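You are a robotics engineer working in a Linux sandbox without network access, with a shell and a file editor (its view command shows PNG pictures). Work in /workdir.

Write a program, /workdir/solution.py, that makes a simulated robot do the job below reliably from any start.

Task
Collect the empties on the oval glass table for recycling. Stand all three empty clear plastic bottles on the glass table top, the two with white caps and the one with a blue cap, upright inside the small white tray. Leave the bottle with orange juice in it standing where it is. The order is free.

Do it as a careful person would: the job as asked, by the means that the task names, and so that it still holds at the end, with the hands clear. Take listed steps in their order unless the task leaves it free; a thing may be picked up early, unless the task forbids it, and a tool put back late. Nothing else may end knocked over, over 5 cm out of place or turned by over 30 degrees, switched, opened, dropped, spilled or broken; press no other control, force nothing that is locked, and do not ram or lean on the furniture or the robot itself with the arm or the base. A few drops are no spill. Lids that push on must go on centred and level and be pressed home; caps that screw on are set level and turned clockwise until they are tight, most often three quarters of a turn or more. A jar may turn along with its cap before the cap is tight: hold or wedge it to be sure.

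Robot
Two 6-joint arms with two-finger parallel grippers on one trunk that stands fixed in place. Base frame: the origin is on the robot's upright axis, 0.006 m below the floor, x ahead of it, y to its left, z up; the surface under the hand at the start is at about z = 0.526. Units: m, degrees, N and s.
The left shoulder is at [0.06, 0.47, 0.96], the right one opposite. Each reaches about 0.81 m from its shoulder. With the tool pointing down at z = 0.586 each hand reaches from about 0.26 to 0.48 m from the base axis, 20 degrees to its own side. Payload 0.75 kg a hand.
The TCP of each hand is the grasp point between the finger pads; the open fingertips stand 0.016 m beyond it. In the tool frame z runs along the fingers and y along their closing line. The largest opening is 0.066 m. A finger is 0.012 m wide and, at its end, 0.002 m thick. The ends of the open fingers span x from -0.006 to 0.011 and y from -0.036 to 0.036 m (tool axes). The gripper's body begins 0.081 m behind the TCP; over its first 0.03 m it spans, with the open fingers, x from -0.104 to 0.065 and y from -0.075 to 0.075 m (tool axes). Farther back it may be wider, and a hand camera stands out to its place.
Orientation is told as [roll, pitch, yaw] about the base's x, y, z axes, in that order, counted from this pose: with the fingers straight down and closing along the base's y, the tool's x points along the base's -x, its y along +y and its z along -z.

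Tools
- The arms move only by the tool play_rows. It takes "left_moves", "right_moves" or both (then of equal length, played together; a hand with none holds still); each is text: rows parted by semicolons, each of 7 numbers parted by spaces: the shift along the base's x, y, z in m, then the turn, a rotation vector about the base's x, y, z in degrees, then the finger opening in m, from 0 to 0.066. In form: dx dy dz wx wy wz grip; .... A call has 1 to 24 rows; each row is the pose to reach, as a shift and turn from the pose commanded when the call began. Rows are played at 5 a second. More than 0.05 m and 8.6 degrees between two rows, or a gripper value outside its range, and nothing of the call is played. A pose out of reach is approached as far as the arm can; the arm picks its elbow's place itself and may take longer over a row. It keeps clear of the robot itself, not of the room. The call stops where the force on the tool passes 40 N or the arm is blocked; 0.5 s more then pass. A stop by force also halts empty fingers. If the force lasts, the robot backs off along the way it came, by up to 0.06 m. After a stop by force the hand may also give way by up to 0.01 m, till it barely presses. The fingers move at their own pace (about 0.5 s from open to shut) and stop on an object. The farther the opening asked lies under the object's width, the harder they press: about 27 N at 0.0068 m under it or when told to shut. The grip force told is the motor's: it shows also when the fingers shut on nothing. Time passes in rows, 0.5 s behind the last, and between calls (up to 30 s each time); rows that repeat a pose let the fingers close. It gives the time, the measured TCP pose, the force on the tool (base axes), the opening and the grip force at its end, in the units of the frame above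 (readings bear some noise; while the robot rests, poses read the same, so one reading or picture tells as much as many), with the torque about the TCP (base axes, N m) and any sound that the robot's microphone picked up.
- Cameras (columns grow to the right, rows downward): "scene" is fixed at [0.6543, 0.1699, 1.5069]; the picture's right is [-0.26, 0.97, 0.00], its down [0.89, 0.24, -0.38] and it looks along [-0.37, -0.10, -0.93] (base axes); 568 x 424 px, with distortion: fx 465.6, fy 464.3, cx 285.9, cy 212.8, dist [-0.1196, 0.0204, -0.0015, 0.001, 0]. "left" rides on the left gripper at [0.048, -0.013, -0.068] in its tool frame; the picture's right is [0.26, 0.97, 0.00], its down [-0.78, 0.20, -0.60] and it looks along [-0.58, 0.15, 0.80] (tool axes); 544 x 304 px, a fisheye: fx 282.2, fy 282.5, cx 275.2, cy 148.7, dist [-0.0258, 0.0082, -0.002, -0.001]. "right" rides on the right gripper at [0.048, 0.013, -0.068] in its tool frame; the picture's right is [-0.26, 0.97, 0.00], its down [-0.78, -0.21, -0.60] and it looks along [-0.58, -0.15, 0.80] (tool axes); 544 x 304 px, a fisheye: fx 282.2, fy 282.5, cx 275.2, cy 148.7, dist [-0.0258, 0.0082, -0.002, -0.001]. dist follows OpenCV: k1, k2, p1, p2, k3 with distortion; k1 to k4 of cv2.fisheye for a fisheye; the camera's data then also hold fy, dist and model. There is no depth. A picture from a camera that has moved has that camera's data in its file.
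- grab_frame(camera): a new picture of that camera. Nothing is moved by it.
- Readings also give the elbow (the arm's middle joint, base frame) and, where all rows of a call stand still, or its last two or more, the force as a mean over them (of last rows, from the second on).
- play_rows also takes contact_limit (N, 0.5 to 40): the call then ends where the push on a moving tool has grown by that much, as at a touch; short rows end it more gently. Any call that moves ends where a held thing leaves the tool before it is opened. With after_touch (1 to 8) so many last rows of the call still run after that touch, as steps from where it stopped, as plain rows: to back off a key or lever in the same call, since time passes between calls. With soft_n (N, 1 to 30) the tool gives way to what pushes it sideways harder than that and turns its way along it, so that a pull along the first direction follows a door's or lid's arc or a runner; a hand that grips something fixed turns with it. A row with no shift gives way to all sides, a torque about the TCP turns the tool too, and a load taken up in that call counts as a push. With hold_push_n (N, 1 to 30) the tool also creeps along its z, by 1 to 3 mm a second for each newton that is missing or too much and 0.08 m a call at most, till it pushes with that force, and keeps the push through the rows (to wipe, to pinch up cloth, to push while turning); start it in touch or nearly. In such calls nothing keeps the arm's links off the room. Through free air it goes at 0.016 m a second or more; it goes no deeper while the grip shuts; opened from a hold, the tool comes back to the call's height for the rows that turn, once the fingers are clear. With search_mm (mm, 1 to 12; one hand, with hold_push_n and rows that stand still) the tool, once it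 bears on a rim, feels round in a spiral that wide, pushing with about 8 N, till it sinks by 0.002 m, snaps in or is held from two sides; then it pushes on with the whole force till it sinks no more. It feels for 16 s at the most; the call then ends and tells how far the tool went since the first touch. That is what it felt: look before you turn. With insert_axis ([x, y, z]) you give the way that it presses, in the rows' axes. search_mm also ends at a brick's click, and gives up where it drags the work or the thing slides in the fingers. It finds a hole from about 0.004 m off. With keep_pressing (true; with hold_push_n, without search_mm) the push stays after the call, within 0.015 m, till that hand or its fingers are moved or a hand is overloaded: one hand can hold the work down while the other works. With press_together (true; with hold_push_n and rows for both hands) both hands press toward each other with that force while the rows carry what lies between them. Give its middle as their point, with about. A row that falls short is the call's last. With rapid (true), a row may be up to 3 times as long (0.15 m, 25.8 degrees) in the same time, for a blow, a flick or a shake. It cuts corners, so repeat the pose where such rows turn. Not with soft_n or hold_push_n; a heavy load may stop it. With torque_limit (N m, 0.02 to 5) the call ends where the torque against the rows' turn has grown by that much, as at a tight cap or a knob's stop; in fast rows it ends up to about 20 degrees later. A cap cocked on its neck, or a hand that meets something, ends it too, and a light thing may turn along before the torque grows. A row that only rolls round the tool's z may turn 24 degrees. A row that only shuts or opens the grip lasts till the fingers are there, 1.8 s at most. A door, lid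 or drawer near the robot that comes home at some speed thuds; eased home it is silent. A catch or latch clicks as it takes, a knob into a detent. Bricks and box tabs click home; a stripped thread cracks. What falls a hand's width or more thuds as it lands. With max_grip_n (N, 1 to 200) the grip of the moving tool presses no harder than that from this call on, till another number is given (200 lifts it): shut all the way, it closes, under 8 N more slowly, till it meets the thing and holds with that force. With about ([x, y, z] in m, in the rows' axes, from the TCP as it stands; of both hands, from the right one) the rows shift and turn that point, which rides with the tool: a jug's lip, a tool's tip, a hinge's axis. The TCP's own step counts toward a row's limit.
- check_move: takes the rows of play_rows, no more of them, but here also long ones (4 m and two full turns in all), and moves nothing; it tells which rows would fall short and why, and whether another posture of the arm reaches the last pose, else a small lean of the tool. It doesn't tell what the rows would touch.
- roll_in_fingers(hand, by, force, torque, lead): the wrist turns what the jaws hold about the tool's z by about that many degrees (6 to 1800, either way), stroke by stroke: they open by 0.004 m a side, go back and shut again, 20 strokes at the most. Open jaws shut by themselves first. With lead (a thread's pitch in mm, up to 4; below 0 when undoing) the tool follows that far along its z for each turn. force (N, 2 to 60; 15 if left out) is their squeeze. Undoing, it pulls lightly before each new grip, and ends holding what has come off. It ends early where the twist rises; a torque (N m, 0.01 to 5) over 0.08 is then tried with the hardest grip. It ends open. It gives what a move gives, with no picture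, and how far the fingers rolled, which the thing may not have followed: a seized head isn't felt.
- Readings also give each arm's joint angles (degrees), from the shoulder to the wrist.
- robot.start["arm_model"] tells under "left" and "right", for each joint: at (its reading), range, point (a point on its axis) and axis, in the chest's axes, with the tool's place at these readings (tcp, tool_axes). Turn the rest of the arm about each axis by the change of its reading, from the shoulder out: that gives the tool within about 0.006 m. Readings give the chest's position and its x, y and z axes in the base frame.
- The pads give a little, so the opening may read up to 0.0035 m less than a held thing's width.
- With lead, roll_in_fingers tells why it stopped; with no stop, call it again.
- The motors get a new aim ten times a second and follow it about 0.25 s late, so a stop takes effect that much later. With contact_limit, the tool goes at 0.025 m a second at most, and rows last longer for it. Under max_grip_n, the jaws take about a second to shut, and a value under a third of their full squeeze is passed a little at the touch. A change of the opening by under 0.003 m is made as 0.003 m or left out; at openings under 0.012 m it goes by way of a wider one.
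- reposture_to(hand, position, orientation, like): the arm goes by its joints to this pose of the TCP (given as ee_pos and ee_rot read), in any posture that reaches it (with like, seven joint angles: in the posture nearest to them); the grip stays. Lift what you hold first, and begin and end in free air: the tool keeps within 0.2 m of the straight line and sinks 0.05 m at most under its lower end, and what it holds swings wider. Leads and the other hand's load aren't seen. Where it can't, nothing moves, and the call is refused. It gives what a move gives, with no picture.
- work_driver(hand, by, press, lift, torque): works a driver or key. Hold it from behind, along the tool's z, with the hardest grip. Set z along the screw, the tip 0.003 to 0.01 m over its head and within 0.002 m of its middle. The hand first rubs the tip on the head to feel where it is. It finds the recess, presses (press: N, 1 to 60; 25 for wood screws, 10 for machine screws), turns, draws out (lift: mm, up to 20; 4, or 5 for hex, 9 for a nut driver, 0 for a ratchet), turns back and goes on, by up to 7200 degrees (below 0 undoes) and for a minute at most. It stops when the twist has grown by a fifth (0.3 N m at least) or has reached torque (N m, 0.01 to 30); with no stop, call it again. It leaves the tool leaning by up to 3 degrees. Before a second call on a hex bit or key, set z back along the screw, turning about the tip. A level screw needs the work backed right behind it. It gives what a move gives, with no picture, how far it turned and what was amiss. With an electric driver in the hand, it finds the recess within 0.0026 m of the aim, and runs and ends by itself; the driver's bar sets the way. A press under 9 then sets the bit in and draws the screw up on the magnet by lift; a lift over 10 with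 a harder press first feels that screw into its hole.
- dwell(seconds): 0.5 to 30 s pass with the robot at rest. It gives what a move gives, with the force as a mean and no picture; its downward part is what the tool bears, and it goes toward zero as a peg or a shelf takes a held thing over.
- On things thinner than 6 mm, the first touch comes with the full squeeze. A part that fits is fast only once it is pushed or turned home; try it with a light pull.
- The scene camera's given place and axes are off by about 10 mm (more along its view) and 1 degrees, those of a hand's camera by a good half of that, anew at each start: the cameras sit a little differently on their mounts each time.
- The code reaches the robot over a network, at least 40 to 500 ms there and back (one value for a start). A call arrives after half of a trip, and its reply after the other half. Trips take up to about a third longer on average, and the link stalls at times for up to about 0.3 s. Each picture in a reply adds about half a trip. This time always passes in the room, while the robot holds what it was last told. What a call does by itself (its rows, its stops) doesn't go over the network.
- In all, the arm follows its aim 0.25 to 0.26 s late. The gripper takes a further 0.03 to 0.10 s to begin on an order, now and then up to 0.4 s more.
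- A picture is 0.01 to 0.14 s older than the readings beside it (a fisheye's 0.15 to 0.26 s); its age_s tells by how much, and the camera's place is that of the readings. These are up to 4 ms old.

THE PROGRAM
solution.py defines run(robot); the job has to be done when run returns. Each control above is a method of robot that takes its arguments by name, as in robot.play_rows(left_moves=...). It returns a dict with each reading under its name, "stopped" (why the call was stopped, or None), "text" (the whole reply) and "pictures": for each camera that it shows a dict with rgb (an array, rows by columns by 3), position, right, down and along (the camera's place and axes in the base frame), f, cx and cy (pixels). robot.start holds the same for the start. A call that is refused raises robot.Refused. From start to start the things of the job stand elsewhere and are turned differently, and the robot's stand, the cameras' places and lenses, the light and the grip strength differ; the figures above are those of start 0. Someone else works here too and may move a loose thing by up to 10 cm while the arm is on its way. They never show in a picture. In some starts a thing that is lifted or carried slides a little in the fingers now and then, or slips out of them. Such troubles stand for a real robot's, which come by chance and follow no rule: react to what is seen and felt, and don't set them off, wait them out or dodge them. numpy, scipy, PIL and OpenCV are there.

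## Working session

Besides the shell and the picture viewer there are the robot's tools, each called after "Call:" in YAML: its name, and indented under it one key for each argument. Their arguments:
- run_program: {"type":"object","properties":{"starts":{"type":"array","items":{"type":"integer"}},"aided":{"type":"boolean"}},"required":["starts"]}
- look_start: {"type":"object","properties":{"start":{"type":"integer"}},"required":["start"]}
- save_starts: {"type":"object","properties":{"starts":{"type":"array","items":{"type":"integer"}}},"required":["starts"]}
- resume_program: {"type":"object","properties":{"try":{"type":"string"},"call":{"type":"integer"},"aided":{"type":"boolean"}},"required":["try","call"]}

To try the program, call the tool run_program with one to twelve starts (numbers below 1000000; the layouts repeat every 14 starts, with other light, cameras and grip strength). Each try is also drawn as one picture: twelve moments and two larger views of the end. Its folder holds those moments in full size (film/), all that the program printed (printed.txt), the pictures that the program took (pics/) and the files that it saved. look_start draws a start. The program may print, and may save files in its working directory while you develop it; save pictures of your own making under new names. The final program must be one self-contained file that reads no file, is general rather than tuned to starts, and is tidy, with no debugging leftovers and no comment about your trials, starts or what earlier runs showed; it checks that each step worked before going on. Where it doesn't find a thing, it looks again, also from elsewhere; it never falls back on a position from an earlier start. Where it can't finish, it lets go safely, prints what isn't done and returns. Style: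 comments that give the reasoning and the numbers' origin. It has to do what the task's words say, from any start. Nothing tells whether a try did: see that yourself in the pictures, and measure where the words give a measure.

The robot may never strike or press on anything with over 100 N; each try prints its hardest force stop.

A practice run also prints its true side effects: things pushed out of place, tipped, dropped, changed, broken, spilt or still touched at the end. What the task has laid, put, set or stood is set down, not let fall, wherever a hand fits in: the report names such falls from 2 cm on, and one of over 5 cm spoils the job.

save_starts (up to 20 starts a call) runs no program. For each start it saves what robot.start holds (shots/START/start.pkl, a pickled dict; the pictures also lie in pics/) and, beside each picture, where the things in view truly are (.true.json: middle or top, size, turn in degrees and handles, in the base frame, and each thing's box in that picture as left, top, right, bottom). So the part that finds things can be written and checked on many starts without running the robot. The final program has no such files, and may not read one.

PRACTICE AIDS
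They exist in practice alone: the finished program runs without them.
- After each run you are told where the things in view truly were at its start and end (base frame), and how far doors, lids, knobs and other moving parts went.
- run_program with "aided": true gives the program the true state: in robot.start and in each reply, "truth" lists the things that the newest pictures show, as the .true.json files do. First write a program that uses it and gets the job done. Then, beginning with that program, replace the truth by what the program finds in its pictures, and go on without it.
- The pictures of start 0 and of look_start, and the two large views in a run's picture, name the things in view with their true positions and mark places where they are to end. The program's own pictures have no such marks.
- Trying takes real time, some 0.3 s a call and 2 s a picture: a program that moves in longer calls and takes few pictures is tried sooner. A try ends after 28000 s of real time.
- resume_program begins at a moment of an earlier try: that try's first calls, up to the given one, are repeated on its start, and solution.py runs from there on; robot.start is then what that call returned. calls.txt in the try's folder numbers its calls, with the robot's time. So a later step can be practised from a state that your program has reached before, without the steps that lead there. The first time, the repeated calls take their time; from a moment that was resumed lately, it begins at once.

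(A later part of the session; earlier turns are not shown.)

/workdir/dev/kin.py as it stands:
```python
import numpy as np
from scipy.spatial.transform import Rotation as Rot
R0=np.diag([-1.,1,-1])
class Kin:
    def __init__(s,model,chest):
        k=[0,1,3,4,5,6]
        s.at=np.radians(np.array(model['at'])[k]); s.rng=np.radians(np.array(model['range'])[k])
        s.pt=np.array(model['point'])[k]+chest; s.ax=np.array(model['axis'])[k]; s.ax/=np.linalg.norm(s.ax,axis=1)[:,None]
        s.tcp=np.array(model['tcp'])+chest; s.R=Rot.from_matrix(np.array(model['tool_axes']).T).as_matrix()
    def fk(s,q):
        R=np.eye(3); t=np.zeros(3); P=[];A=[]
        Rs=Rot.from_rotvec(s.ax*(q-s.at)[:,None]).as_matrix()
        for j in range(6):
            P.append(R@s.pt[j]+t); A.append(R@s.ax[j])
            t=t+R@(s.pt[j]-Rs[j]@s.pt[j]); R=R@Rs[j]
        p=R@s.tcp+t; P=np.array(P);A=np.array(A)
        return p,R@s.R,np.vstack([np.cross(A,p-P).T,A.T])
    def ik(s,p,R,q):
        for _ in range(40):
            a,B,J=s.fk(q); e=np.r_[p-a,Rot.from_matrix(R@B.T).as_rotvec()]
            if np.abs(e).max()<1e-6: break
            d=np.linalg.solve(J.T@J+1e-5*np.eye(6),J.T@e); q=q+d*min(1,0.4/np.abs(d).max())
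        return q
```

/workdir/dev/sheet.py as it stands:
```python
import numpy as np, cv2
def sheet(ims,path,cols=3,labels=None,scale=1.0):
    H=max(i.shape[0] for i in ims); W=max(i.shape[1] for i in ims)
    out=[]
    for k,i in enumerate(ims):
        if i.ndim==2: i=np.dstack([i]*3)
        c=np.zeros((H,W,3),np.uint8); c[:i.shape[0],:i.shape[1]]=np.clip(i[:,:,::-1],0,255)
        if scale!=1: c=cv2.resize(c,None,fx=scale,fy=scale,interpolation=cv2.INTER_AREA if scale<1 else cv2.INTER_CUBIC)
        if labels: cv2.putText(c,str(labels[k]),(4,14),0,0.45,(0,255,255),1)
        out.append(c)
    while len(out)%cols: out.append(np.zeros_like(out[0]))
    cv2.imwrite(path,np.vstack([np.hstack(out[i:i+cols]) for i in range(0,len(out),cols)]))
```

Call:
run_program:
  starts: [0,1,2,3]
  aided: true

```text
start 0: the program ran to its end; ended at 134 s after 88 calls; force stops 0; side effects: none; picture: runs/003_start0/film.png
truly, at the start (base frame, m): empty water bottle middle [0.416, -0.137, 0.632], turned -160.0 degrees; white tray middle [0.531, 0.211, 0.566], turned 143.0 degrees; empty water bottle middle [0.359, 0.026, 0.632], turned 161.0 degrees; empty water bottle middle [0.397, 0.325, 0.632], turned -69.0 degrees; bottle cap middle [0.359, 0.026, 0.735], turned 161.0 degrees; bottle cap middle [0.397, 0.325, 0.735], turned -69.0 degrees; bottle cap middle [0.416, -0.137, 0.735], turned -160.0 degrees; bottle cap middle [0.235, 0.186, 0.735], turned -166.0 degrees; juice bottle middle [0.235, 0.186, 0.632], turned -166.0 degrees
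truly, at the end (base frame, m): empty water bottle middle [0.416, -0.137, 0.632], turned -160.0 degrees; white tray middle [0.531, 0.211, 0.566], turned 143.0 degrees; empty water bottle middle [0.359, 0.026, 0.632], turned 161.0 degrees; empty water bottle middle [0.397, 0.325, 0.632], turned -69.0 degrees; bottle cap middle [0.397, 0.325, 0.735], turned -69.0 degrees; bottle cap middle [0.235, 0.186, 0.735], turned -166.0 degrees; bottle cap middle [0.416, -0.137, 0.735], turned -160.0 degrees; juice bottle middle [0.235, 0.186, 0.632], turned -166.0 degrees; bottle cap middle [0.359, 0.026, 0.735], turned 161.0 degrees; crumpled tissue middle [0.603, -0.33, 0.537]
left hand would fall short: row 1 (row 1: the arm is stretched; short by 0.362 m and 0.0 degrees; no clear posture reaches the last pose from here)
right hand would fall short: row 1 (row 1: joint 2 at its end (1 is at the shoulder); short by 0.429 m and 0.0 degrees; no clear posture reaches the last pose from here)

start 1: the program ran to its end; ended at 121 s after 88 calls; force stops 0; side effects: none; picture: runs/003_start1/film.png
truly, at the start (base frame, m): empty water bottle middle [0.498, -0.591, 0.632], turned 34.0 degrees; white tray middle [0.637, -0.385, 0.566], turned -43.0 degrees; empty water bottle middle [0.424, -0.505, 0.632], turned 150.0 degrees; empty water bottle middle [0.456, -0.204, 0.632], turned 165.0 degrees; bottle cap middle [0.424, -0.505, 0.735], turned 150.0 degrees; bottle cap middle [0.349, -0.343, 0.735], turned -166.0 degrees; bottle cap middle [0.498, -0.591, 0.735], turned 34.0 degrees; juice bottle middle [0.349, -0.343, 0.632], turned -166.0 degrees; bottle cap middle [0.456, -0.204, 0.735], turned 165.0 degrees
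truly, at the end (base frame, m): empty water bottle middle [0.498, -0.591, 0.632], turned 34.0 degrees; white tray middle [0.637, -0.385, 0.566], turned -43.0 degrees; empty water bottle middle [0.424, -0.505, 0.632], turned 150.0 degrees; empty water bottle middle [0.456, -0.204, 0.632], turned 165.0 degrees; bottle cap middle [0.424, -0.505, 0.735], turned 150.0 degrees; bottle cap middle [0.349, -0.343, 0.735], turned -166.0 degrees; bottle cap middle [0.498, -0.591, 0.735], turned 34.0 degrees; bottle cap middle [0.456, -0.204, 0.735], turned 165.0 degrees; juice bottle middle [0.349, -0.343, 0.632], turned -166.0 degrees
left hand would fall short: row 1 (row 1: the arm is stretched; short by 0.49 m and 0.0 degrees; no clear posture reaches the last pose from here)
right hand would fall short: row 1 (row 1: joint 2 at its end (1 is at the shoulder); short by 0.316 m and 0.0 degrees; no clear posture reaches the last pose from here)

start 2: the program ran to its end; ended at 125 s after 88 calls; force stops 0; side effects: none; picture: runs/003_start2/film.png
truly, at the start (base frame, m): empty water bottle middle [0.287, 0.438, 0.626], turned -104.0 degrees; white tray middle [0.273, 0.091, 0.56], turned 98.0 degrees; empty water bottle middle [0.4, 0.268, 0.626], turned 166.0 degrees; empty water bottle middle [0.443, -0.094, 0.626], turned 125.0 degrees; bottle cap middle [0.447, 0.006, 0.729], turned -24.0 degrees; bottle cap middle [0.287, 0.438, 0.729], turned -104.0 degrees; bottle cap middle [0.443, -0.094, 0.729], turned 125.0 degrees; bottle cap middle [0.4, 0.268, 0.729], turned 166.0 degrees; juice bottle middle [0.447, 0.006, 0.626], turned -24.0 degrees; used glass middle [0.181, 0.393, 0.57], turned 6.0 degrees
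truly, at the end (base frame, m): empty water bottle middle [0.287, 0.438, 0.626], turned -104.0 degrees; white tray middle [0.273, 0.091, 0.56], turned 98.0 degrees; empty water bottle middle [0.4, 0.268, 0.626], turned 166.0 degrees; empty water bottle middle [0.443, -0.094, 0.626], turned 125.0 degrees; bottle cap middle [0.287, 0.438, 0.729], turned -104.0 degrees; bottle cap middle [0.4, 0.268, 0.729], turned 166.0 degrees; used glass middle [0.181, 0.393, 0.57], turned 6.0 degrees; bottle cap middle [0.443, -0.094, 0.729], turned 125.0 degrees; bottle cap middle [0.447, 0.006, 0.729], turned -24.0 degrees
left hand would fall short: row 1 (row 1: the arm is stretched; short by 0.323 m and 0.0 degrees; no clear posture reaches the last pose from here)
right hand would fall short: row 1 (row 1: joint 2 at its end (1 is at the shoulder); short by 0.483 m and 0.0 degrees; no clear posture reaches the last pose from here)

start 3: the program ran to its end; ended at 133 s after 88 calls; force stops 0; side effects: none; picture: runs/003_start3/film.png
truly, at the start (base frame, m): empty water bottle middle [0.432, -0.071, 0.631], turned -35.0 degrees; white tray middle [0.505, 0.151, 0.565], turned -90.0 degrees; empty water bottle middle [0.241, 0.011, 0.631], turned -83.0 degrees; empty water bottle middle [0.306, 0.286, 0.631], turned -33.0 degrees; bottle cap middle [0.241, 0.011, 0.734], turned -83.0 degrees; bottle cap middle [0.306, 0.286, 0.734], turned -33.0 degrees; bottle cap middle [0.432, -0.071, 0.734], turned -35.0 degrees; bottle cap middle [0.213, 0.197, 0.734], turned -170.0 degrees; juice bottle middle [0.213, 0.197, 0.631], turned -170.0 degrees
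truly, at the end (base frame, m): empty water bottle middle [0.432, -0.071, 0.631], turned -35.0 degrees; white tray middle [0.505, 0.151, 0.565], turned -90.0 degrees; empty water bottle middle [0.241, 0.011, 0.631], turned -83.0 degrees; empty water bottle middle [0.306, 0.286, 0.631], turned -33.0 degrees; bottle cap middle [0.306, 0.286, 0.734], turned -33.0 degrees; bottle cap middle [0.213, 0.197, 0.734], turned -170.0 degrees; juice bottle middle [0.213, 0.197, 0.631], turned -170.0 degrees; crumpled tissue middle [0.586, -0.395, 0.536]; bottle cap middle [0.432, -0.071, 0.734], turned -35.0 degrees
left hand would fall short: row 1 (row 1: the arm is stretched; short by 0.451 m and 0.0 degrees; no clear posture reaches the last pose from here)
right hand would fall short: row 1 (row 1: the arm is stretched; short by 0.414 m and 0.0 degrees; no clear posture reaches the last pose from here)
```

```bash
cd /workdir; cat > dev/an1.py <<'EOF'
import pickle,sys; sys.path.insert(0,'dev')
from kin import *
np.set_printoptions(precision=2,suppress=True,linewidth=200)
for s in range(4):
    L=pickle.load(open(f'runs/003_start{s}/log.pkl','rb')); st=L[0]
    for h in ['left','right']:
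        K=Kin(st['arm_model'][h],np.array(st['chest position'])); qp=K.at
        E=[];T=[];D=[];tags=[]
        for hh,tag,P,R,rep in L[1:]:
            if hh!=h: continue
            q=np.radians(np.array(rep[h+'_joint angles'])[[0,1,3,4,5,6]])
            qm=K.ik(np.array(rep[h+'_ee_pos']),Rot.from_euler('xyz',rep[h+'_ee_rot'],degrees=True).as_matrix()@R0,q)
            qc=K.ik(P,R,q); J=K.fk(qm)[2]; tau=J.T@np.r_[rep[h+'_force'],rep[h+'_moment']]
            if s==0 and h=='left' and len(E)<26: print(tag.ljust(6),np.degrees(qm-qp),np.degrees(qc-qm),tau,np.abs(np.degrees(q-qm)).max().round(2))
            E.append(np.degrees(qc-qm));T.append(tau);D.append(np.degrees(qm-qp)); qp=qm; tags.append(tag)
        E=np.array(E);T=np.array(T);D=np.array(D); tags=np.array(tags)
        f=[np.polyfit(T[:,j],E[:,j],1) for j in range(6)]
        print(s,h,'deg/Nm',np.array([a[0] for a in f]),'off',np.array([a[1] for a in f]),'res',np.array([np.std(E[:,j]-np.polyval(f[j],T[:,j])) for j in range(6)]))
        for tg in ['far','down']:
          m=[(np.abs(D[:,j])>1)&(tags==tg) for j in range(6)]
          print('    ',tg,'band',np.array([np.mean((E[:,j]*np.sign(D[:,j]))[m[j]]) if m[j].any() else 0 for j in range(6)]),np.array([np.std((E[:,j]*np.sign(D[:,j]))[m[j]]) if m[j].any() else 0 for j in range(6)]))
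EOF
python3 dev/an1.py
```

```text
up     [-0.03 -1.59 -6.09 -0.02  9.04  0.  ] [ 0.04 -1.3  -0.35  0.04  0.26  0.05] [-0.1   2.74  1.91 -0.1  -0.53 -0.01] 0.07
far    [-20.09  28.7  -32.22  -1.35  -0.55   7.5 ] [-0.19  0.52 -1.1  -0.14  0.59  0.5 ] [-0.29  1.59  5.6  -0.06  3.66 -0.08] 0.06
dwell  [-0.01  0.29 -0.43 -0.38  0.17  0.47] [-0.18  0.23 -0.67  0.24  0.43  0.03] [ 0.2   2.03  6.07  0.28  3.85 -0.01] 0.08
down   [ -0.03   4.57   6.82  -0.06 -11.8    0.41] [-0.15  0.5  -0.02  0.19 -0.08 -0.04] [-0.07 -2.52 -2.39  0.04 -0.59  0.01] 0.05
dwell  [-0.    0.12 -0.03 -0.09 -0.03  0.04] [-0.15  0.38  0.01  0.28 -0.05 -0.07] [-0.4  -1.79 -1.4  -0.05 -0.09  0.03] 0.07
creep  [-0.05  0.02 -0.01  0.13  0.16 -0.11] [-0.1  -0.03 -0.3   0.15  0.51  0.01] [-0.46 -0.56  0.28 -0.04  0.22  0.01] 0.09
creep  [ 0.06 -0.05  0.08 -0.09  0.53  0.1 ] [-0.16 -0.36 -0.72  0.25  0.7  -0.11] [-0.1   0.24  0.7   0.11  0.21  0.06] 0.09
creep  [-0.02  0.   -0.04  0.05  0.75 -0.04] [-0.14 -0.73 -1.04  0.21  0.67 -0.08] [0.26 1.98 2.15 0.22 0.58 0.04] 0.07
creep  [ 0.01  0.02 -0.14 -0.02  0.77  0.1 ] [-0.15 -1.11 -1.27  0.23  0.64 -0.21] [0.26 3.38 3.35 0.27 0.93 0.05] 0.06
creep  [-0.01  0.02 -0.74 -0.01  0.86 -0.03] [-0.14 -1.48 -0.93  0.25  0.53 -0.2 ] [0.34 3.66 3.14 0.25 0.64 0.02] 0.04
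creep  [ 0.   -0.07 -0.41  0.03  0.84 -0.03] [-0.14 -1.75 -0.93  0.23  0.44 -0.2 ] [-0.41  4.13  2.68 -0.03  0.07  0.01] 0.1
creep  [ 0.   -0.27 -0.52 -0.08  0.85  0.01] [-0.15 -1.8  -0.85  0.31  0.35 -0.22] [-0.14  3.71  2.4   0.11  0.03  0.03] 0.08
far    [ -4.05  -0.55 -12.42   2.78  23.02 -33.11] [-0.01 -1.72 -0.11 -0.36  0.34 -0.35] [0.08 3.31 3.49 0.06 1.06 0.  ] 0.06
dwell  [ 0.02 -0.01 -0.16 -0.01  0.27 -0.08] [-0.02 -1.7   0.05 -0.35  0.07 -0.27] [0.44 3.28 3.55 0.2  1.08 0.06] 0.1
down   [ -0.01   1.8    8.74  -0.   -12.34  -0.09] [-0.02  0.22  0.42 -0.35 -0.42 -0.32] [ 0.65 -2.65 -2.64  0.36 -0.64  0.03] 0.07
dwell  [ 0.01  0.03  0.12 -0.   -0.25  0.01] [-0.03  0.19  0.3  -0.34 -0.17 -0.33] [ 0.15 -2.48 -2.27  0.07 -0.39 -0.  ] 0.06
creep  [-0.02  0.   -0.01  0.02  0.31 -0.02] [-0.01 -0.14 -0.09 -0.36  0.26 -0.3 ] [ 0.05 -0.18  1.17  0.07  0.8   0.04] 0.05
creep  [-0.   -0.02  0.03  0.03  0.69 -0.1 ] [-0.01 -0.44 -0.55 -0.39  0.32 -0.19] [-0.04  2.49  4.47  0.01  2.23  0.01] 0.09
creep  [ 0.02  0.03 -0.19 -0.06  0.76  0.03] [-0.02 -0.78 -0.81 -0.33  0.31 -0.21] [0.19 2.92 4.31 0.09 1.84 0.02] 0.06
creep  [ 0.01  0.02 -0.44  0.02  0.72  0.01] [-0.03 -1.1  -0.84 -0.36  0.36 -0.21] [0.07 2.43 3.11 0.06 1.09 0.07] 0.07
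creep  [-0.01  0.01 -0.68  0.    0.77  0.  ] [-0.02 -1.39 -0.65 -0.36  0.36 -0.2 ] [ 0.06  3.36  3.29  0.02  0.76 -0.01] 0.07
creep  [-0.01 -0.02 -0.6  -0.    0.92 -0.1 ] [-0.01 -1.64 -0.56 -0.36  0.21 -0.1 ] [ 0.19  3.49  3.01  0.08  0.47 -0.01] 0.08
creep  [ 0.01  0.   -0.99 -0.01  0.88  0.03] [-0.02 -1.89 -0.11 -0.35  0.12 -0.12] [-0.13  3.3   2.86 -0.05  0.44  0.01] 0.09
far    [ 11.8  -21.48  25.65  -1.54 -15.55  19.64] [ 0.38 -2.17  1.09 -0.27 -0.25  0.36] [-0.06 -0.55 -4.69  0.05 -2.81  0.03] 0.08
dwell  [ 0.18 -0.24  0.38 -0.14 -0.19  0.23] [ 0.19 -1.93  0.71 -0.13 -0.06  0.13] [-0.22 -0.19 -5.16 -0.03 -3.28 -0.  ] 0.12
down   [  0.22   3.89   7.87  -0.08 -13.72   0.4 ] [-0.02  0.46  0.16 -0.16  0.06 -0.02] [ 0.19 -2.28 -2.13  0.21 -0.24  0.04] 0.06
0 left deg/Nm [ 0.08 -0.3  -0.16  0.65  0.13 -4.48] off [ 0.   -0.28 -0.04 -0.27 -0.07  0.16] res [0.2  0.66 0.34 0.35 0.5  0.33]
     far band [-0.07  1.17  0.63 -0.17 -0.01  0.05] [0.27 0.59 0.51 0.5  0.42 0.56]
     down band [ 0.    0.6   0.3  -0.02  0.54  0.13] [0.   0.24 0.23 0.41 0.5  0.42]
0 right deg/Nm [-0.46 -0.31 -0.09 -0.09 -0.05  0.98] off [ 0.33  0.12  0.6  -1.24 -1.26  0.94] res [0.26 0.91 0.62 0.49 1.02 0.54]
     far band [ 0.14  1.28  0.19 -0.59 -0.38  0.29] [0.39 0.84 1.18 1.16 1.52 0.8 ]
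     down band [0.   1.31 0.9  0.52 2.04 0.42] [0.   0.46 0.37 1.3  1.08 1.18]
1 left deg/Nm [-0.12 -0.36 -0.13  0.72  0.15 10.68] off [ 0.19  0.54  0.35 -1.16 -0.99  0.66] res [0.19 0.74 0.57 0.44 0.92 0.58]
     far band [ 0.1   0.37  0.17  0.14 -0.67  0.52] [0.29 0.75 0.91 1.33 1.1  0.9 ]
     down band [0.   1.64 0.48 1.25 1.5  1.54] [0.   0.44 0.51 0.85 1.06 0.85]
1 right deg/Nm [-0.29 -0.29 -0.13  0.19  0.03 -3.96] off [ 0.1  -0.53  0.08  0.01  0.05 -0.05] res [0.23 0.53 0.21 0.49 0.39 0.46]
     far band [ 0.14  1.11  0.43 -0.36  0.23 -0.2 ] [0.27 0.84 0.19 0.31 0.16 0.36]
     down band [ 0.    0.25  0.51 -0.66  0.44 -0.5 ] [0.   0.21 0.17 0.23 0.32 0.38]
2 left deg/Nm [ 0.01 -0.33 -0.14 -0.04  0.05 -4.92] off [ 0.08 -0.37 -0.2  -0.05  0.23  0.22] res [0.13 0.65 0.25 0.41 0.46 0.37]
     far band [ 0.06  1.23  0.6  -0.28  0.43 -0.01] [0.19 0.64 0.69 0.3  0.47 0.46]
     down band [ 0.    0.49  0.15 -0.5   0.28 -0.45] [0.   0.2  0.2  0.5  0.36 0.76]
2 right deg/Nm [-0.22 -0.37 -0.14  0.33  0.02  0.08] off [ 0.14  0.29  0.9  -1.28 -1.75  0.78] res [0.14 0.76 0.54 0.56 1.04 0.8 ]
     far band [ 0.14  0.97  0.27 -0.35 -0.3   0.68] [0.22 0.69 1.37 1.29 2.05 0.8 ]
     down band [0.   1.25 1.17 0.96 2.45 0.86] [0.   0.6  0.46 1.07 1.04 1.07]
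3 left deg/Nm [-0.   -0.3  -0.12  0.67  0.11 -6.01] off [-0.04 -0.1   0.34 -0.24 -0.36  0.17] res [0.21 0.65 0.25 0.46 0.45 0.33]
     far band [ 0.05  1.03  0.46 -0.32 -0.1   0.06] [0.22 0.43 0.55 0.44 0.44 0.45]
     down band [ 0.    0.88  0.68 -0.32  0.79 -0.14] [0.   0.24 0.24 0.57 0.46 0.65]
3 right deg/Nm [-0.28 -0.36 -0.14 -0.27 -0.01 -2.64] off [ 0.37  0.11  0.46 -1.34 -1.12  1.12] res [0.19 0.76 0.52 0.44 1.05 0.68]
     far band [ 0.03  1.26  0.31 -0.39 -0.11  0.57] [0.4  0.7  0.9  1.29 1.54 0.94]
     down band [0.   1.24 0.83 0.47 1.84 0.21] [0.   0.38 0.54 1.56 1.07 1.66]
```

```bash
cd /workdir; cat > dev/an1.py <<'EOF'
import pickle,sys; sys.path.insert(0,'dev')
from kin import *
from scipy.optimize import least_squares
np.set_printoptions(precision=2,suppress=True,linewidth=200)
for s in range(4):
    L=pickle.load(open(f'runs/003_start{s}/log.pkl','rb')); st=L[0]
    for h in ['left','right']:
        K=Kin(st['arm_model'][h],np.array(st['chest position'])); qp=K.at
        T=[];D=[];tags=[];Q=[];C=[];G=[]
        Ri=Rot.from_euler('xyz',st[h+'_ee_rot'],degrees=True).as_matrix()@R0
        for hh,tag,P,R,rep in L[1:]:
            if hh!=h: continue
            q=np.radians(np.array(rep[h+'_joint angles'])[[0,1,3,4,5,6]])
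            qm=K.ik(np.array(rep[h+'_ee_pos']),Rot.from_euler('xyz',rep[h+'_ee_rot'],degrees=True).as_matrix()@R0,q)
            p,Rm,J=K.fk(qm); F=np.array(rep[h+'_force']); tau=J.T@np.r_[F,np.cross(-0.2*Rm[:,2],F)]
            T.append(tau);D.append(np.degrees(qm-qp)); qp=qm; tags.append(tag); Q.append(qm); C.append((P,R)); G.append(J[2])
        T=np.array(T);D=np.array(D); tags=np.array(tags); G=np.array(G)
        def EE(x): return np.array([np.degrees(K.ik(P+x,R@Ri.T@R0,q)-q) for (P,R),q in zip(C,Q)])
        def res(x):
            E=EE(x[:3]); return (E[:,:3]-T[:,:3]*x[3:6]-G[:,:3]*np.r_[0,x[6:8]]).ravel()
        r=least_squares(res,np.zeros(8),diff_step=None,x_scale=[.001]*3+[.1]*5,jac=lambda x:np.array([(res(x+d*1e-3)-res(x))/1e-3 for d in np.eye(8)]).T,max_nfev=3); E=EE(r.x[:3])
        print(s,h,'cmd0 mm',r.x[:3]*1000,'deg/Nm',r.x[3:6],'grav',r.x[6:],'res',r.fun.reshape(-1,3).std(0))
        for tg in ['far','down']:
          m=[(np.abs(D[:,j])>1)&(tags==tg) for j in range(6)]
          f=lambda A,fn:np.array([fn((A[:,j]*np.sign(D[:,j]))[m[j]]) if m[j].any() else 0 for j in range(6)])
          print('    ',tg,'band',f(E,np.mean),f(E,np.std),'tau',f(T,np.mean)[:3],f(T,np.std)[:3])
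EOF
python3 dev/an1.py
```

```text
0 left cmd0 mm [ 1.66 -0.4  -0.13] deg/Nm [-0.   -0.22 -0.09] grav [ 0.03 -0.  ] res [0.11 0.6  0.44]
     far band [ 0.02  1.16  0.63  0.24 -0.12  0.4 ] [0.17 0.65 0.5  0.29 0.75 0.25] tau [-0.15 -2.35 -1.22] [0.28 0.36 1.71]
     down band [0.   0.62 0.4  1.02 1.11 1.18] [0.   0.3  0.14 0.27 0.26 0.31] tau [ 0.   -1.82 -1.94] [0.   0.19 0.12]
0 right cmd0 mm [1.71 0.4  1.15] deg/Nm [-0.01 -0.21 -0.05] grav [ 0.   -0.02] res [0.23 0.83 0.5 ]
     far band [ 0.32  1.26  0.34  0.02 -0.26  0.35] [0.18 0.73 0.89 0.58 1.44 0.33] tau [-0.29 -2.46 -2.19] [0.12 0.95 0.62]
     down band [0.   1.31 0.7  1.22 2.12 1.14] [0.   0.5  0.25 0.46 0.65 0.57] tau [ 0.   -1.87 -2.22] [0.   0.26 0.12]
1 left cmd0 mm [ 1.03 -0.46  1.32] deg/Nm [-0.   -0.24 -0.04] grav [-0.01 -0.02] res [0.14 0.67 0.48]
     far band [ 0.15  0.57  0.3   0.34 -0.35  0.61] [0.12 0.66 0.68 0.75 1.22 0.56] tau [-0.36 -1.83 -0.56] [0.2  1.93 2.04]
     down band [0.   1.48 0.47 1.39 1.68 1.63] [0.   0.4  0.31 0.35 0.58 0.4 ] tau [ 0.   -2.11 -1.96] [0.   0.4  0.11]
1 right cmd0 mm [ 2.28  0.29 -0.18] deg/Nm [-0.   -0.18 -0.05] grav [ 0.03 -0.01] res [0.16 0.52 0.33]
     far band [ 0.11  1.11  0.35  0.4  -0.09  0.1 ] [0.21 0.86 0.38 0.26 0.79 0.37] tau [-0.15 -2.4  -1.95] [0.23 0.74 0.4 ]
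     down band [0.   0.3  0.67 0.82 1.3  0.74] [0.   0.24 0.17 0.46 0.29 0.34] tau [ 0.   -1.86 -1.86] [0.   0.33 0.22]
2 left cmd0 mm [ 1.97 -0.2  -0.3 ] deg/Nm [-0.01 -0.21 -0.06] grav [ 0.04 -0.  ] res [0.15 0.64 0.37]
     far band [0.23 1.25 0.57 0.37 0.04 0.57] [0.13 0.76 0.55 0.26 0.68 0.2 ] tau [-0.43 -2.63 -1.32] [0.24 0.51 1.61]
     down band [0.   0.47 0.41 1.18 1.14 1.27] [0.   0.28 0.18 0.45 0.15 0.3 ] tau [ 0.   -2.06 -1.82] [0.   0.26 0.14]
2 right cmd0 mm [1.64 0.84 1.43] deg/Nm [-0.   -0.18 -0.04] grav [-0.01 -0.03] res [0.16 0.76 0.48]
     far band [ 0.28  0.94  0.44  0.18 -0.14  0.69] [0.21 0.56 0.98 0.7  1.94 0.56] tau [-0.09 -2.61 -1.7 ] [0.2  0.82 0.44]
     down band [0.   1.28 0.87 1.45 2.37 1.37] [0.   0.57 0.27 0.35 0.6  0.77] tau [ 0.   -1.94 -1.73] [0.   0.45 0.14]
3 left cmd0 mm [ 2.47 -0.48  0.39] deg/Nm [-0.   -0.15 -0.03] grav [ 0.02 -0.02] res [0.14 0.81 0.39]
     far band [ 0.21  1.1   0.43  0.44 -0.49  0.72] [0.17 0.61 0.73 0.5  1.27 0.58] tau [-0.32 -2.38 -1.5 ] [0.16 0.59 1.93]
     down band [0.   0.76 0.95 1.57 1.74 1.76] [0.   0.37 0.2  0.79 0.32 0.97] tau [ 0.   -1.92 -2.05] [0.   0.23 0.12]
3 right cmd0 mm [1.25 0.04 1.04] deg/Nm [-0.   -0.24 -0.08] grav [ 0.   -0.02] res [0.15 0.62 0.41]
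     far band [0.21 1.23 0.47 0.05 0.03 0.58] [0.15 0.59 0.6  0.71 1.36 0.39] tau [-0.31 -2.86 -1.83] [0.16 0.84 0.5 ]
     down band [0.   1.24 0.62 0.87 1.77 0.69] [0.   0.36 0.33 0.63 0.62 0.75] tau [ 0.   -2.08 -1.88] [0.   0.33 0.12]
```

```bash
cd /workdir; cat > dev/an1.py <<'EOF'
import pickle,sys; sys.path.insert(0,'dev')
from kin import *
np.set_printoptions(precision=2,suppress=True,linewidth=200)
for s,h in [(2,'right')]:
        L=pickle.load(open(f'runs/003_start{s}/log.pkl','rb')); st=L[0]
        K=Kin(st['arm_model'][h],np.array(st['chest position'])); qp=K.at
        Rp=R0
        for hh,tag,P,R,rep in L[1:]:
            if hh!=h: continue
            q=np.radians(np.array(rep[h+'_joint angles'])[[0,1,3,4,5,6]]); Rm=Rot.from_euler('xyz',rep[h+'_ee_rot'],degrees=True).as_matrix()@R0
            qm=K.ik(np.array(rep[h+'_ee_pos']),Rm,q)
            p,Rm,J=K.fk(qm); F=np.array(rep[h+'_force']); tau=J.T@np.r_[F,np.cross(-0.2*Rm[:,2],F)]
            print(tag.ljust(6),np.degrees(qm-qp).round(1),np.degrees(K.ik(P,R,q)-qm),tau[:3],(P-p)*1000,Rot.from_matrix(R@Rm.T).as_rotvec(degrees=True)); qp=qm
EOF
python3 dev/an1.py
```

```text
up     [ 0.  -0.8 -5.  -0.   7.6  0. ] [-0.02 -2.01  0.37  0.   -0.24 -0.  ] [-0.03  4.23  2.2 ] [ 0.9  1.4 16.9] [ 1.7  -0.8  -0.02]
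far    [-42.7 -43.7  51.9   1.6  -2.9 -61.6] [-0.27 -1.03  1.88 -1.31 -1.37 -0.18] [-0.03  3.04 -1.  ] [-2.48 -7.43 -3.51] [-0.93 -0.95  0.32]
dwell  [-0.1 -0.   0.  -0.   0.3 -0.1] [-0.12 -1.01  1.84 -1.3  -1.66 -0.04] [ 0.26  2.98 -0.79] [-1.68 -6.23 -3.61] [-0.84 -1.23  0.32]
down   [ -0.3   4.5   8.8   0.  -14.5  -0.7] [ 0.15  1.6   1.27 -1.3  -2.52  0.52] [-0.02 -2.11 -1.79] [ -0.08  -3.63 -14.81] [-1.23 -0.09  0.31]
dwell  [-0.   0.2  0.   0.  -0.1 -0. ] [ 0.15  1.4   1.23 -1.3  -2.38  0.53] [-0.14 -1.91 -1.51] [ -0.08  -3.63 -13.51] [-1.19 -0.19  0.31]
creep  [ 0.   0.  -0.  -0.1  0.4  0.1] [ 0.1   0.83  0.85 -1.22 -1.83  0.45] [ 0.   -0.15  1.1 ] [ 1.12 -3.13 -8.71] [-0.97 -0.53  0.3 ]
creep  [-0.1 -0.  -0.2  0.   0.8 -0. ] [ 0.16  0.31  0.59 -1.24 -1.64  0.5 ] [0.58 0.87 2.22] [ 2.62 -2.33 -4.81] [-0.78 -1.1   0.3 ]
creep  [ 0.  -0.  -0.5  0.   1.   0. ] [ 0.14 -0.18  0.65 -1.26 -1.71  0.48] [0.43 2.43 2.47] [ 3.12 -2.33 -2.51] [-0.61 -1.58  0.31]
creep  [-0.  -0.1 -0.4 -0.   0.8 -0.1] [ 0.16 -0.6   0.65 -1.25 -1.59  0.57] [0.31 2.8  1.95] [ 3.12 -2.23 -0.21] [-0.52 -1.86  0.21]
creep  [ 0.  -0.5 -0.4 -0.   1.   0.1] [ 0.13 -0.57  0.62 -1.25 -1.6   0.52] [0.35 3.41 2.37] [ 3.32 -2.33 -0.31] [-0.52 -1.86  0.21]
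creep  [ 0.  -0.5 -0.5 -0.   0.9  0.1] [ 0.1  -0.59  0.62 -1.25 -1.58  0.47] [0.31 2.97 2.12] [ 3.32 -2.53 -0.21] [-0.52 -1.86  0.21]
creep  [-0.  -0.4 -0.5 -0.   1.   0. ] [ 0.12 -0.7   0.66 -1.24 -1.6   0.48] [0.4  3.03 2.16] [ 3.22 -2.43  0.19] [-0.48 -1.95  0.21]
far    [ -5.8   9.  -21.3 -11.1 -18.1  23.9] [ 0.18  1.25 -0.28 -1.94 -1.12  1.99] [-0.05 -2.28  1.46] [ 6.22 -1.61 -6.46] [-0.91 -0.7  -0.9 ]
dwell  [-0.   0.2 -0.2 -0.1 -0.1  0.1] [ 0.23  1.1  -0.08 -1.81 -1.    1.87] [ 0.37 -1.73  1.78] [ 4.72 -1.31 -6.66] [-0.89 -0.5  -0.8 ]
down   [ -0.    5.9   7.1  -2.8 -13.4   3.9] [ 0.25  1.3   0.38 -2.12 -0.89  2.26] [-0.33 -2.01 -1.67] [  0.32  -1.81 -11.26] [-0.99  0.22 -0.59]
dwell  [ 0.  -0.   0.1 -0.1 -0.2  0.1] [ 0.23  1.32  0.28 -2.01 -0.73  2.15] [-0.2  -2.17 -1.93] [  0.32  -1.81 -11.06] [-0.98  0.32 -0.59]
creep  [ 0.   0.  -0.   0.   0.4 -0. ] [ 0.23  0.83 -0.07 -1.79 -0.36  1.84] [-0.52 -0.27  1.53] [ 1.62 -1.31 -5.36] [-0.84 -0.1  -0.5 ]
creep  [-0.  -0.  -0.   0.3  0.7 -0.3] [ 0.25  0.38 -0.41 -1.85 -0.3   1.77] [-0.29  0.62  1.97] [ 3.82 -0.71  0.34] [-0.74 -0.81 -0.42]
creep  [ 0.1  0.  -0.7  0.1  0.9 -0.1] [ 0.18 -0.09 -0.14 -1.75 -0.35  1.59] [-0.06  1.47  2.29] [ 3.02 -1.41  2.74] [-0.68 -1.02 -0.38]
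creep  [ 0.  -0.  -0.3  0.2  0.8 -0.2] [ 0.16 -0.49 -0.22 -1.69 -0.32  1.53] [-0.15  2.59  2.19] [ 3.72 -1.31  6.54] [-0.54 -1.44 -0.4 ]
creep  [ 0.1 -0.1 -0.5  0.2  0.9 -0.2] [ 0.11 -0.85 -0.15 -1.66 -0.36  1.41] [-0.48  3.36  2.3 ] [ 3.82 -1.71  9.24] [-0.48 -1.75 -0.36]
creep  [-0.  -0.2 -0.6  0.2  0.9 -0.3] [ 0.14 -1.1  -0.02 -1.64 -0.46  1.38] [-0.1   4.23  2.53] [ 3.52 -1.51 10.74] [-0.41 -1.96 -0.32]
creep  [-0.  -0.3 -0.7  0.3  0.9 -0.6] [ 0.18 -1.2   0.23 -1.76 -0.58  1.69] [0.33 3.89 2.56] [ 2.52 -1.71 10.24] [-0.41 -1.96 -0.52]
far    [ -1.8 -16.1   8.4  -3.2   9.6  11.4] [-0.19 -0.91  1.22 -1.37 -0.7   1.47] [ 0.06  2.82 -1.29] [-2.55 -5.5   0.74] [-0.6  -0.83 -0.95]
dwell  [-0.1 -0.2  0.4 -0.  -0.   0.1] [-0.09 -0.68  0.85 -1.33 -0.69  1.42] [ 0.08  3.16 -0.96] [-0.85 -4.2   1.34] [-0.54 -0.96 -0.81]
down   [  0.    4.7   8.5  -4.1 -13.9   6.2] [-0.12  1.37  0.69 -1.72 -1.15  1.68] [ 0.32 -1.69 -1.58] [ -0.25  -3.6  -11.46] [-0.82  0.43 -0.42]
dwell  [ 0.   0.1  0.  -0.  -0.1  0. ] [-0.12  1.32  0.64 -1.68 -1.06  1.63] [ 0.05 -1.81 -1.83] [ -0.25  -3.6  -10.96] [-0.82  0.43 -0.42]
far    [ -0.1  21.1 -41.4  18.9  41.5 -70.2] [ 0.42 -0.15  1.57 -1.42 -2.2   0.26] [-0.27 -1.83  1.9 ] [ 0.88 -1.21 -6.87] [-1.17 -1.1   0.47]
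dwell  [ 0.   0.  -0.  -0.   0.  -0.2] [ 0.42 -0.17  1.6  -1.41 -2.22  0.46] [-0.49 -2.21  1.07] [ 0.78 -1.21 -6.87] [-1.17 -1.1   0.27]
down   [  0.2   4.5   7.6  -0.  -12.4   0.1] [ 0.27  0.6   1.29 -1.45 -2.32  0.62] [-0.04 -2.84 -2.04] [  0.38  -2.41 -11.27] [-1.19 -0.75  0.26]
dwell  [-0.  -0.   0.2  0.  -0.3 -0. ] [ 0.3   0.62  1.1  -1.49 -2.05  0.66] [-0.12 -2.57 -1.94] [  0.48  -2.31 -10.47] [-1.25 -0.67  0.26]
far    [-23.1  -8.1  -8.4   5.4   9.6  -8.9] [-0.01 -2.16  1.24 -1.08 -2.22  0.09] [-0.15  4.06  2.37] [ 1.16 -4.12 11.9 ] [-1.57 -2.91 -0.18]
dwell  [-0.   0.  -0.2 -0.   0.2  0. ] [-0.   -2.2   1.45 -1.08 -2.38  0.08] [0.27 3.22 2.17] [ 0.86 -4.02 11.2 ] [-1.57 -2.91 -0.18]
down   [ -0.1   1.2   9.6   0.6 -13.1  -1.6] [ 0.06  0.17  1.87 -1.21 -2.81  0.42] [ 0.35 -2.08 -1.68] [ -0.74  -3.62 -10.7 ] [-1.28 -0.52 -0.24]
dwell  [ 0.   0.   0.1 -0.1 -0.1  0.1] [ 0.02  0.17  1.81 -1.12 -2.69  0.35] [ 0.39 -2.37 -1.85] [ -0.84  -3.62 -10.4 ] [-1.19 -0.48 -0.22]
far    [  2.1 -45.2  46.8   7.1 -14.1   3.1] [ 0.52 -0.66  1.99 -1.18 -3.15  1.19] [-0.3   1.61 -1.82] [-0.65 -1.85 -5.84] [-1.1  -1.41 -0.84]
dwell  [ 0.2 -0.3  0.3 -0.  -0.2  0.3] [ 0.36 -0.35  1.67 -1.14 -3.    0.94] [-0.49  1.59 -2.09] [ 0.55 -2.65 -5.64] [-1.13 -1.32 -0.74]
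down   [  0.1   6.8   9.7   5.7 -17.3  -7.2] [ 0.28  2.07  1.44 -0.64 -3.87  0.31] [-0.19 -1.42 -1.71] [  0.05  -3.35 -14.74] [-1.16  0.03 -0.6 ]
dwell  [-0.1  0.2 -0.   0.3 -0.1 -0.3] [ 0.36  1.88  1.45 -0.91 -3.78  0.63] [ 0.01 -1.8  -1.97] [ -0.25  -3.35 -14.04] [-1.25  0.01 -0.64]
far    [ -1.9  -0.1 -14.    3.2  12.9  -6.8] [-0.02  0.5   0.71 -0.74 -2.61 -0.25] [ 0.43 -0.38  2.08] [ 3.85 -4.91 -5.05] [-1.35 -1.09 -0.43]
dwell  [-0.1 -0.  -0.4  0.1  0.4 -0.2] [ 0.05  0.52  1.06 -0.82 -2.99 -0.06] [ 0.62 -0.22  2.19] [ 3.15 -4.91 -7.05] [-1.38 -1.   -0.63]
down   [ -0.2   8.1   8.3   9.7 -15.2 -12.7] [ 0.23  1.62  1.22  0.65 -3.57 -1.1 ] [-0.17 -1.45 -1.62] [  0.65  -3.61 -12.85] [-1.22 -0.27 -0.7 ]
dwell  [-0.1  0.1  0.   0.2 -0.  -0.1] [ 0.28  1.51  1.21  0.47 -3.54 -0.96] [-0.26 -1.44 -1.71] [  0.55  -3.51 -12.35] [-1.3  -0.31 -0.65]
```

```bash
cd /workdir; python3 -c "
import pickle
L=pickle.load(open('runs/002_start0/log.pkl','rb'))
for t,r in L[12:22]:
    print(t,'taken' in r,[x['centre'] for x in r.get('truth',[]) if x['name']=='empty water bottle'], set(x['name'] for x in r.get('truth',[])))
print(L[14][1]['text'], list(L[14][1]))
"
```

```text
at False [[0.416, -0.137, 0.632], [0.359, 0.026, 0.632], [0.397, 0.325, 0.632]] {'used glass', 'white tray', 'juice bottle', 'crumpled tissue', 'pack of surface wipes', 'empty water bottle', 'bottle cap'}
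at True [[0.416, -0.137, 0.632], [0.359, 0.026, 0.632], [0.397, 0.325, 0.632]] {'used glass', 'white tray', 'juice bottle', 'crumpled tissue', 'pack of surface wipes', 'empty water bottle', 'bottle cap'}
shut False [[0.417, -0.136, 0.632], [0.359, 0.026, 0.632], [0.397, 0.325, 0.632]] {'used glass', 'white tray', 'juice bottle', 'crumpled tissue', 'pack of surface wipes', 'empty water bottle', 'bottle cap'}
shut True [[0.417, -0.136, 0.632], [0.359, 0.026, 0.632], [0.397, 0.325, 0.632]] {'used glass', 'white tray', 'juice bottle', 'crumpled tissue', 'pack of surface wipes', 'empty water bottle', 'bottle cap'}
lift False [[0.416, -0.137, 0.838], [0.359, 0.026, 0.632], [0.397, 0.325, 0.632]] {'white tray', 'empty water bottle', 'bottle cap'}
lift True [[0.416, -0.137, 0.839], [0.359, 0.026, 0.632], [0.397, 0.325, 0.632]] {'white tray', 'empty water bottle', 'bottle cap'}
carry False [[0.594, 0.208, 0.892], [0.359, 0.026, 0.632], [0.397, 0.325, 0.632]] {'white tray', 'empty water bottle', 'bottle cap'}
carry True [[0.594, 0.209, 0.892], [0.359, 0.026, 0.632], [0.397, 0.325, 0.632]] {'white tray', 'empty water bottle', 'bottle cap'}
over False [[0.595, 0.216, 0.758], [0.359, 0.026, 0.632], [0.397, 0.325, 0.632]] {'used glass', 'white tray', 'juice bottle', 'empty water bottle', 'bottle cap'}
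over True [[0.595, 0.216, 0.757], [0.359, 0.026, 0.632], [0.397, 0.325, 0.632]] {'used glass', 'white tray', 'juice bottle', 'empty water bottle', 'bottle cap'}
time: 19.6
left_ee_pos: [0.4189, -0.136, 0.7353]
left_ee_rot: [0.2, -45.8, -59.3]
left_force: [-12.2, 24.3, 7.5]
left_mean force: [-11.43, 20.9, 7.51]
left_moment: [-0.33, -0.16, 0.04]
left_width: 0.0304
left_gripper_force: 27.3
left_joint angles: [59.4, 67.2, 0.0, 52.1, -1.2, 15.0, 1.2]
left_elbow: [0.212, 0.212, 1.0219]
right_ee_pos: [0.327, -0.5494, 1.0251]
right_ee_rot: [2.7, -0.9, -16.7]
right_force: [-10.2, 5.4, -7.8]
right_mean force: [-10.58, 4.65, -7.95]
right_moment: [-0.22, -0.41, -0.03]
right_width: 0.0661
right_gripper_force: 0.1
right_joint angles: [-18.5, -15.3, 0.0, 113.1, 2.7, 81.5, -2.2]
right_elbow: [0.0398, -0.463, 1.2651]
left joints allow a turn about the tool's z of: [170.0, -170.0]
chest position: [0.0001, -0.0001, 0.9599]
chest axes: [[1.0, 0.0, 0.0], [0.0, 1.0, 0.0], [0.0, 0.0, 1.0]] ['stopped', 'text', 'time', 'left_ee_pos', 'left_ee_rot', 'left_force', 'left_mean force', 'left_moment', 'left_width', 'left_gripper_force', 'left_joint angles', 'left_elbow', 'right_ee_pos', 'right_ee_rot', 'right_force', 'right_mean force', 'right_moment', 'right_width', 'right_gripper_force', 'right_joint angles', 'right_elbow', "left joints allow a turn about the tool's z of", 'chest position', 'chest axes', 'truth', 'pictures']
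```

```bash
cd /workdir
cat > dev/exp2.py <<'EOF'
import pickle, itertools
SH={'left':np.array([0.06,0.47,0.96]),'right':np.array([0.06,-0.47,0.96])}
UP=np.array([0,0,1.])
def tool(yaw,tilt):
    return Rot.from_euler('ZY',[yaw,-tilt],degrees=True).as_matrix()@R0
def az(h,p):
    d=p[:2]-SH[h][:2]; return np.degrees(np.arctan2(d[1],d[0]))
def rad(h,p): return np.linalg.norm(p[:2]-SH[h][:2])
GIVE=np.radians([0.3,0.42,0.13,0,0,0]); FRIC_POS=np.array([0.2,2.1,1.9,0,0,0]); FRIC_NEG=np.array([0.2,3.2,2.2,0,0,0])
class B:
    def __init__(s,robot):
        s.r=robot; s.last=robot.start; s.log=[('start',None,None,robot.start)]; s.truth=robot.start.get('truth')
        s.K={h:Kin(robot.start['arm_model'][h],np.array(robot.start['chest position'])) for h in SH}
    def note(s,tag,h,aim,rep):
        s.log.append((tag,h,aim,rep))
        if 'left_ee_pos' in rep: s.last=rep
        if rep.get('truth'): s.truth=rep['truth']
    def pose(s,h):
        return np.array(s.last[h+'_ee_pos']),Rot.from_euler('xyz',s.last[h+'_ee_rot'],degrees=True).as_matrix()@R0
    def move(s,h,p,R,grip,tag='',step=0.035,hold=0,**kw):
        p0,Ra=s.pose(h); d=np.array(p)-p0; w=Rot.from_matrix(R@Ra.T).as_rotvec()
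        n=int(min(24,max(2,np.ceil(np.linalg.norm(d)/step),np.ceil(np.degrees(np.linalg.norm(w))/5.5))))
        K=s.K[h]; q=K.ik(p0,Ra,np.radians(np.array(s.last[h+'_joint angles'])[[0,1,3,4,5,6]]))
        F=np.array(s.last[h+'_force']); lag=-GIVE*(K.fk(q)[2].T@np.r_[F,np.cross(-0.2*Ra[:,2],F)])
        c0,C0,_=K.fk(q+lag); cmds=[np.zeros(6)]
        for k in range(1,n+1):
            qn=K.ik(p0+d*k/n,Rot.from_rotvec(w*k/n).as_matrix()@Ra,q); dq=qn-q; q=qn
            want=GIVE*np.where(dq>0,FRIC_POS,-FRIC_NEG)
            lag=lag+np.clip(want-lag,-5*np.abs(dq),5*np.abs(dq))
            c,C,_=K.fk(q+lag); row=np.r_[c-c0,Rot.from_matrix(C@C0.T).as_rotvec(degrees=True)]
            prev=cmds[-1]; m=int(np.ceil(max(np.linalg.norm(row[:3]-prev[:3])/0.049,np.linalg.norm(row[3:]-prev[3:])/8.3,1e-3)))
            cmds+=[prev+(row-prev)*(i+1)/m for i in range(m)]
        rows=[np.r_[c,grip] for c in cmds[1:]+[cmds[-1]]*hold]
        rep=s.play(h,rows[:24],tag,(np.array(p),R),**kw)
        if len(rows)>24+hold and not rep['stopped']: return s.move(h,p,R,grip,tag,step,hold,**kw)
        return rep
    def play(s,h,rows,tag,aim=None,**kw):
        rep=s.r.play_rows(**{h+'_moves':';'.join(' '.join('%.4f'%v for v in r) for r in rows)},**kw)
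        s.note(tag,h,aim,rep)
        if rep['stopped']: print(tag,rep['stopped'][:100])
        return rep
    def grab(s,c,tag):
        rep=s.r.grab_frame(camera=c); s.note(tag,c,None,rep); return rep
    def things(s,name):
        return [x for x in s.truth if x['name']==name]
def run(robot):
    b=B(robot)
    try: job(b)
    finally: pickle.dump(b.log,open('log.pkl','wb'))
def polar(h,a,r,z): return np.array([SH[h][0]+r*np.cos(np.radians(a)),SH[h][1]+r*np.sin(np.radians(a)),z])
def park(b,h):
    p,R=b.pose(h)
    if p[2]<0.93: b.move(h,polar(h,az(h,p),min(0.5,rad(h,p)),0.97),tool(az(h,p),0),0.066,'up')
    a=60 if h=='left' else -60
    b.move(h,polar(h,0,0.33,1.0),tool(0,0),0.066,'park',step=0.045)
    b.move(h,polar(h,a,0.3,1.0),tool(a,0),0.066,'park',step=0.045)
def lookat(b,h,c,height,back,tag):
    a=az(h,c); r=np.clip(rad(h,c)-back,0.24,0.55); p=polar(h,a,r,c[2]+height)
    tilt=np.clip(np.degrees(np.arctan2(rad(h,c)-r,height))-27,-27,20)
    if r-0.2*np.sin(np.radians(tilt))>0.55: p=polar(h,a,0.55+0.2*np.sin(np.radians(tilt)),p[2])
    b.move(h,p,tool(a,tilt),0.066,tag); b.grab(h,tag)
def job(b):
    tray=b.things('white tray')[0]; tc=np.array(tray['centre']); zt=tray['foot_top_z'][0]
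    for h in SH: park(b,h)
    b.grab('scene','scene')
    h=min(SH,key=lambda h:rad(h,tc)); b.move(h,polar(h,0,0.33,1.0),tool(0,0),0.066,'unpark',step=0.045)
    lookat(b,h,tc+0.04*UP,0.27,0.1,'tray')
    ij=[(i,j) for i in(-1,1) for j in (-1,1)]
    def slot(k):
        tray=b.things('white tray')[0]; a=np.radians(tray['yaw']); u=np.array([np.cos(a),np.sin(a),0]); v=np.array([-u[1],u[0],0])
        return np.array(tray['centre'])+k[0]*0.047*u+k[1]*0.044*v
    bots=[np.array(t['centre']) for t in b.things('empty water bottle')]
    def now(c): return min((np.array(t['centre']) for t in b.things('empty water bottle')),key=lambda p:np.linalg.norm(p-c))
    need=lambda c,k:min((max(rad(h,c),rad(h,slot(k)))+0.01*rad(h,c),h) for h in SH)
    ks=min(itertools.permutations(ij,3),key=lambda ks:sum(max(0.55,need(c,k)[0])**4 for c,k in zip(bots,ks)))
    jobs=sorted(zip(bots,ks),key=lambda x:-need(*x)[0]); prev=h
    for c,k in jobs:
        c=now(c); r,h=need(c,k); tilt=np.degrees(np.arcsin(np.clip((r-0.58)/0.2,0,0.7)))
        if h!=prev:
            if prev: park(b,prev)
            b.move(h,polar(h,0,0.33,1.0),tool(0,0),0.066,'unpark',step=0.045)
        prev=h
        for _ in range(3):
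            cap=np.array([c[0],c[1],zt+0.207]); R=tool(az(h,c),tilt)
            lookat(b,h,cap,0.13,0.06,'high')
            back=tool(az(h,c),tilt*0.7)[:,2]
            b.move(h,cap-back*0.055,R,0.066,'near',step=0.025); b.grab(h,'near')
            if np.linalg.norm(now(c)-c)<0.004: break
            c=now(c)
        b.move(h,cap,R,0.066,'at',step=0.012,hold=1); b.grab(h,'at')
        if np.linalg.norm(b.pose(h)[0]-cap)>0.002: b.move(h,cap,R,0.066,'at2',step=0.012,hold=1)
        b.play(h,[[0]*7]*2,'shut',max_grip_n=25)
        if b.move(h,cap+0.05*UP,R,0,'lift0',step=0.015)['stopped'] : return lost(b,h)
        b.grab(h,'held')
        hi=lambda p:polar(h,az(h,p),min(rad(h,p),0.545+0.2*np.sin(np.radians(tilt))),zt+0.207+0.245)
        if b.move(h,hi(cap),R,0,'lift',step=0.025)['stopped']: return lost(b,h)
        sl=slot(k); R=tool(az(h,sl),tilt)
        if b.move(h,hi(sl),R,0,'carry',step=0.025)['stopped']: return lost(b,h)
        sl=slot(k); q=np.array([sl[0],sl[1],zt+0.212])
        if b.move(h,q+0.11*UP,R,0,'over',step=0.025)['stopped']: return lost(b,h)
        b.grab(h,'over'); b.grab('scene','over')
        if b.move(h,q+0.02*UP,R,0,'low',step=0.015)['stopped']: return lost(b,h)
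        for i in range(8): b.play(h,[[0,0,-0.002,0,0,0,0],[0,0,-0.004,0,0,0,0]],'touch')
        b.play(h,[[0]*6+[0.036],[0]*6+[0.05],[0]*6+[0.066]],'open')
        b.move(h,q-tool(az(h,sl),tilt*0.7)[:,2]*0.06,R,0.066,'leave',step=0.015); b.grab(h,'leave')
        b.move(h,polar(h,az(h,q),min(rad(h,q),0.55),q[2]+0.14),tool(az(h,q),0),0.066,'up')
    h=min(SH,key=lambda h:rad(h,tc))
    if h!=prev: park(b,prev); b.move(h,polar(h,0,0.33,1.0),tool(0,0),0.066,'unpark',step=0.045)
    lookat(b,h,tc+0.04*UP,0.3,0.1,'full'); park(b,h); b.grab('scene','end')
def lost(b,h):
    b.grab(h,'lost'); b.note('dwell',h,None,b.r.dwell(seconds=2)); p=b.pose(h)[0]
    park(b,h); b.grab('scene','lost')
    b.move(h,polar(h,0,0.33,1.0),tool(0,0),0.066,'unpark',step=0.045)
    c=min((np.array(t['centre']) for t in b.things('empty water bottle')),key=lambda c:np.linalg.norm((c-p)[:2]))
    lookat(b,h,c,0.88-c[2],0.1,'lostview')
EOF
cat dev/kin.py dev/exp2.py > solution.py
```

```text
(no output)
```

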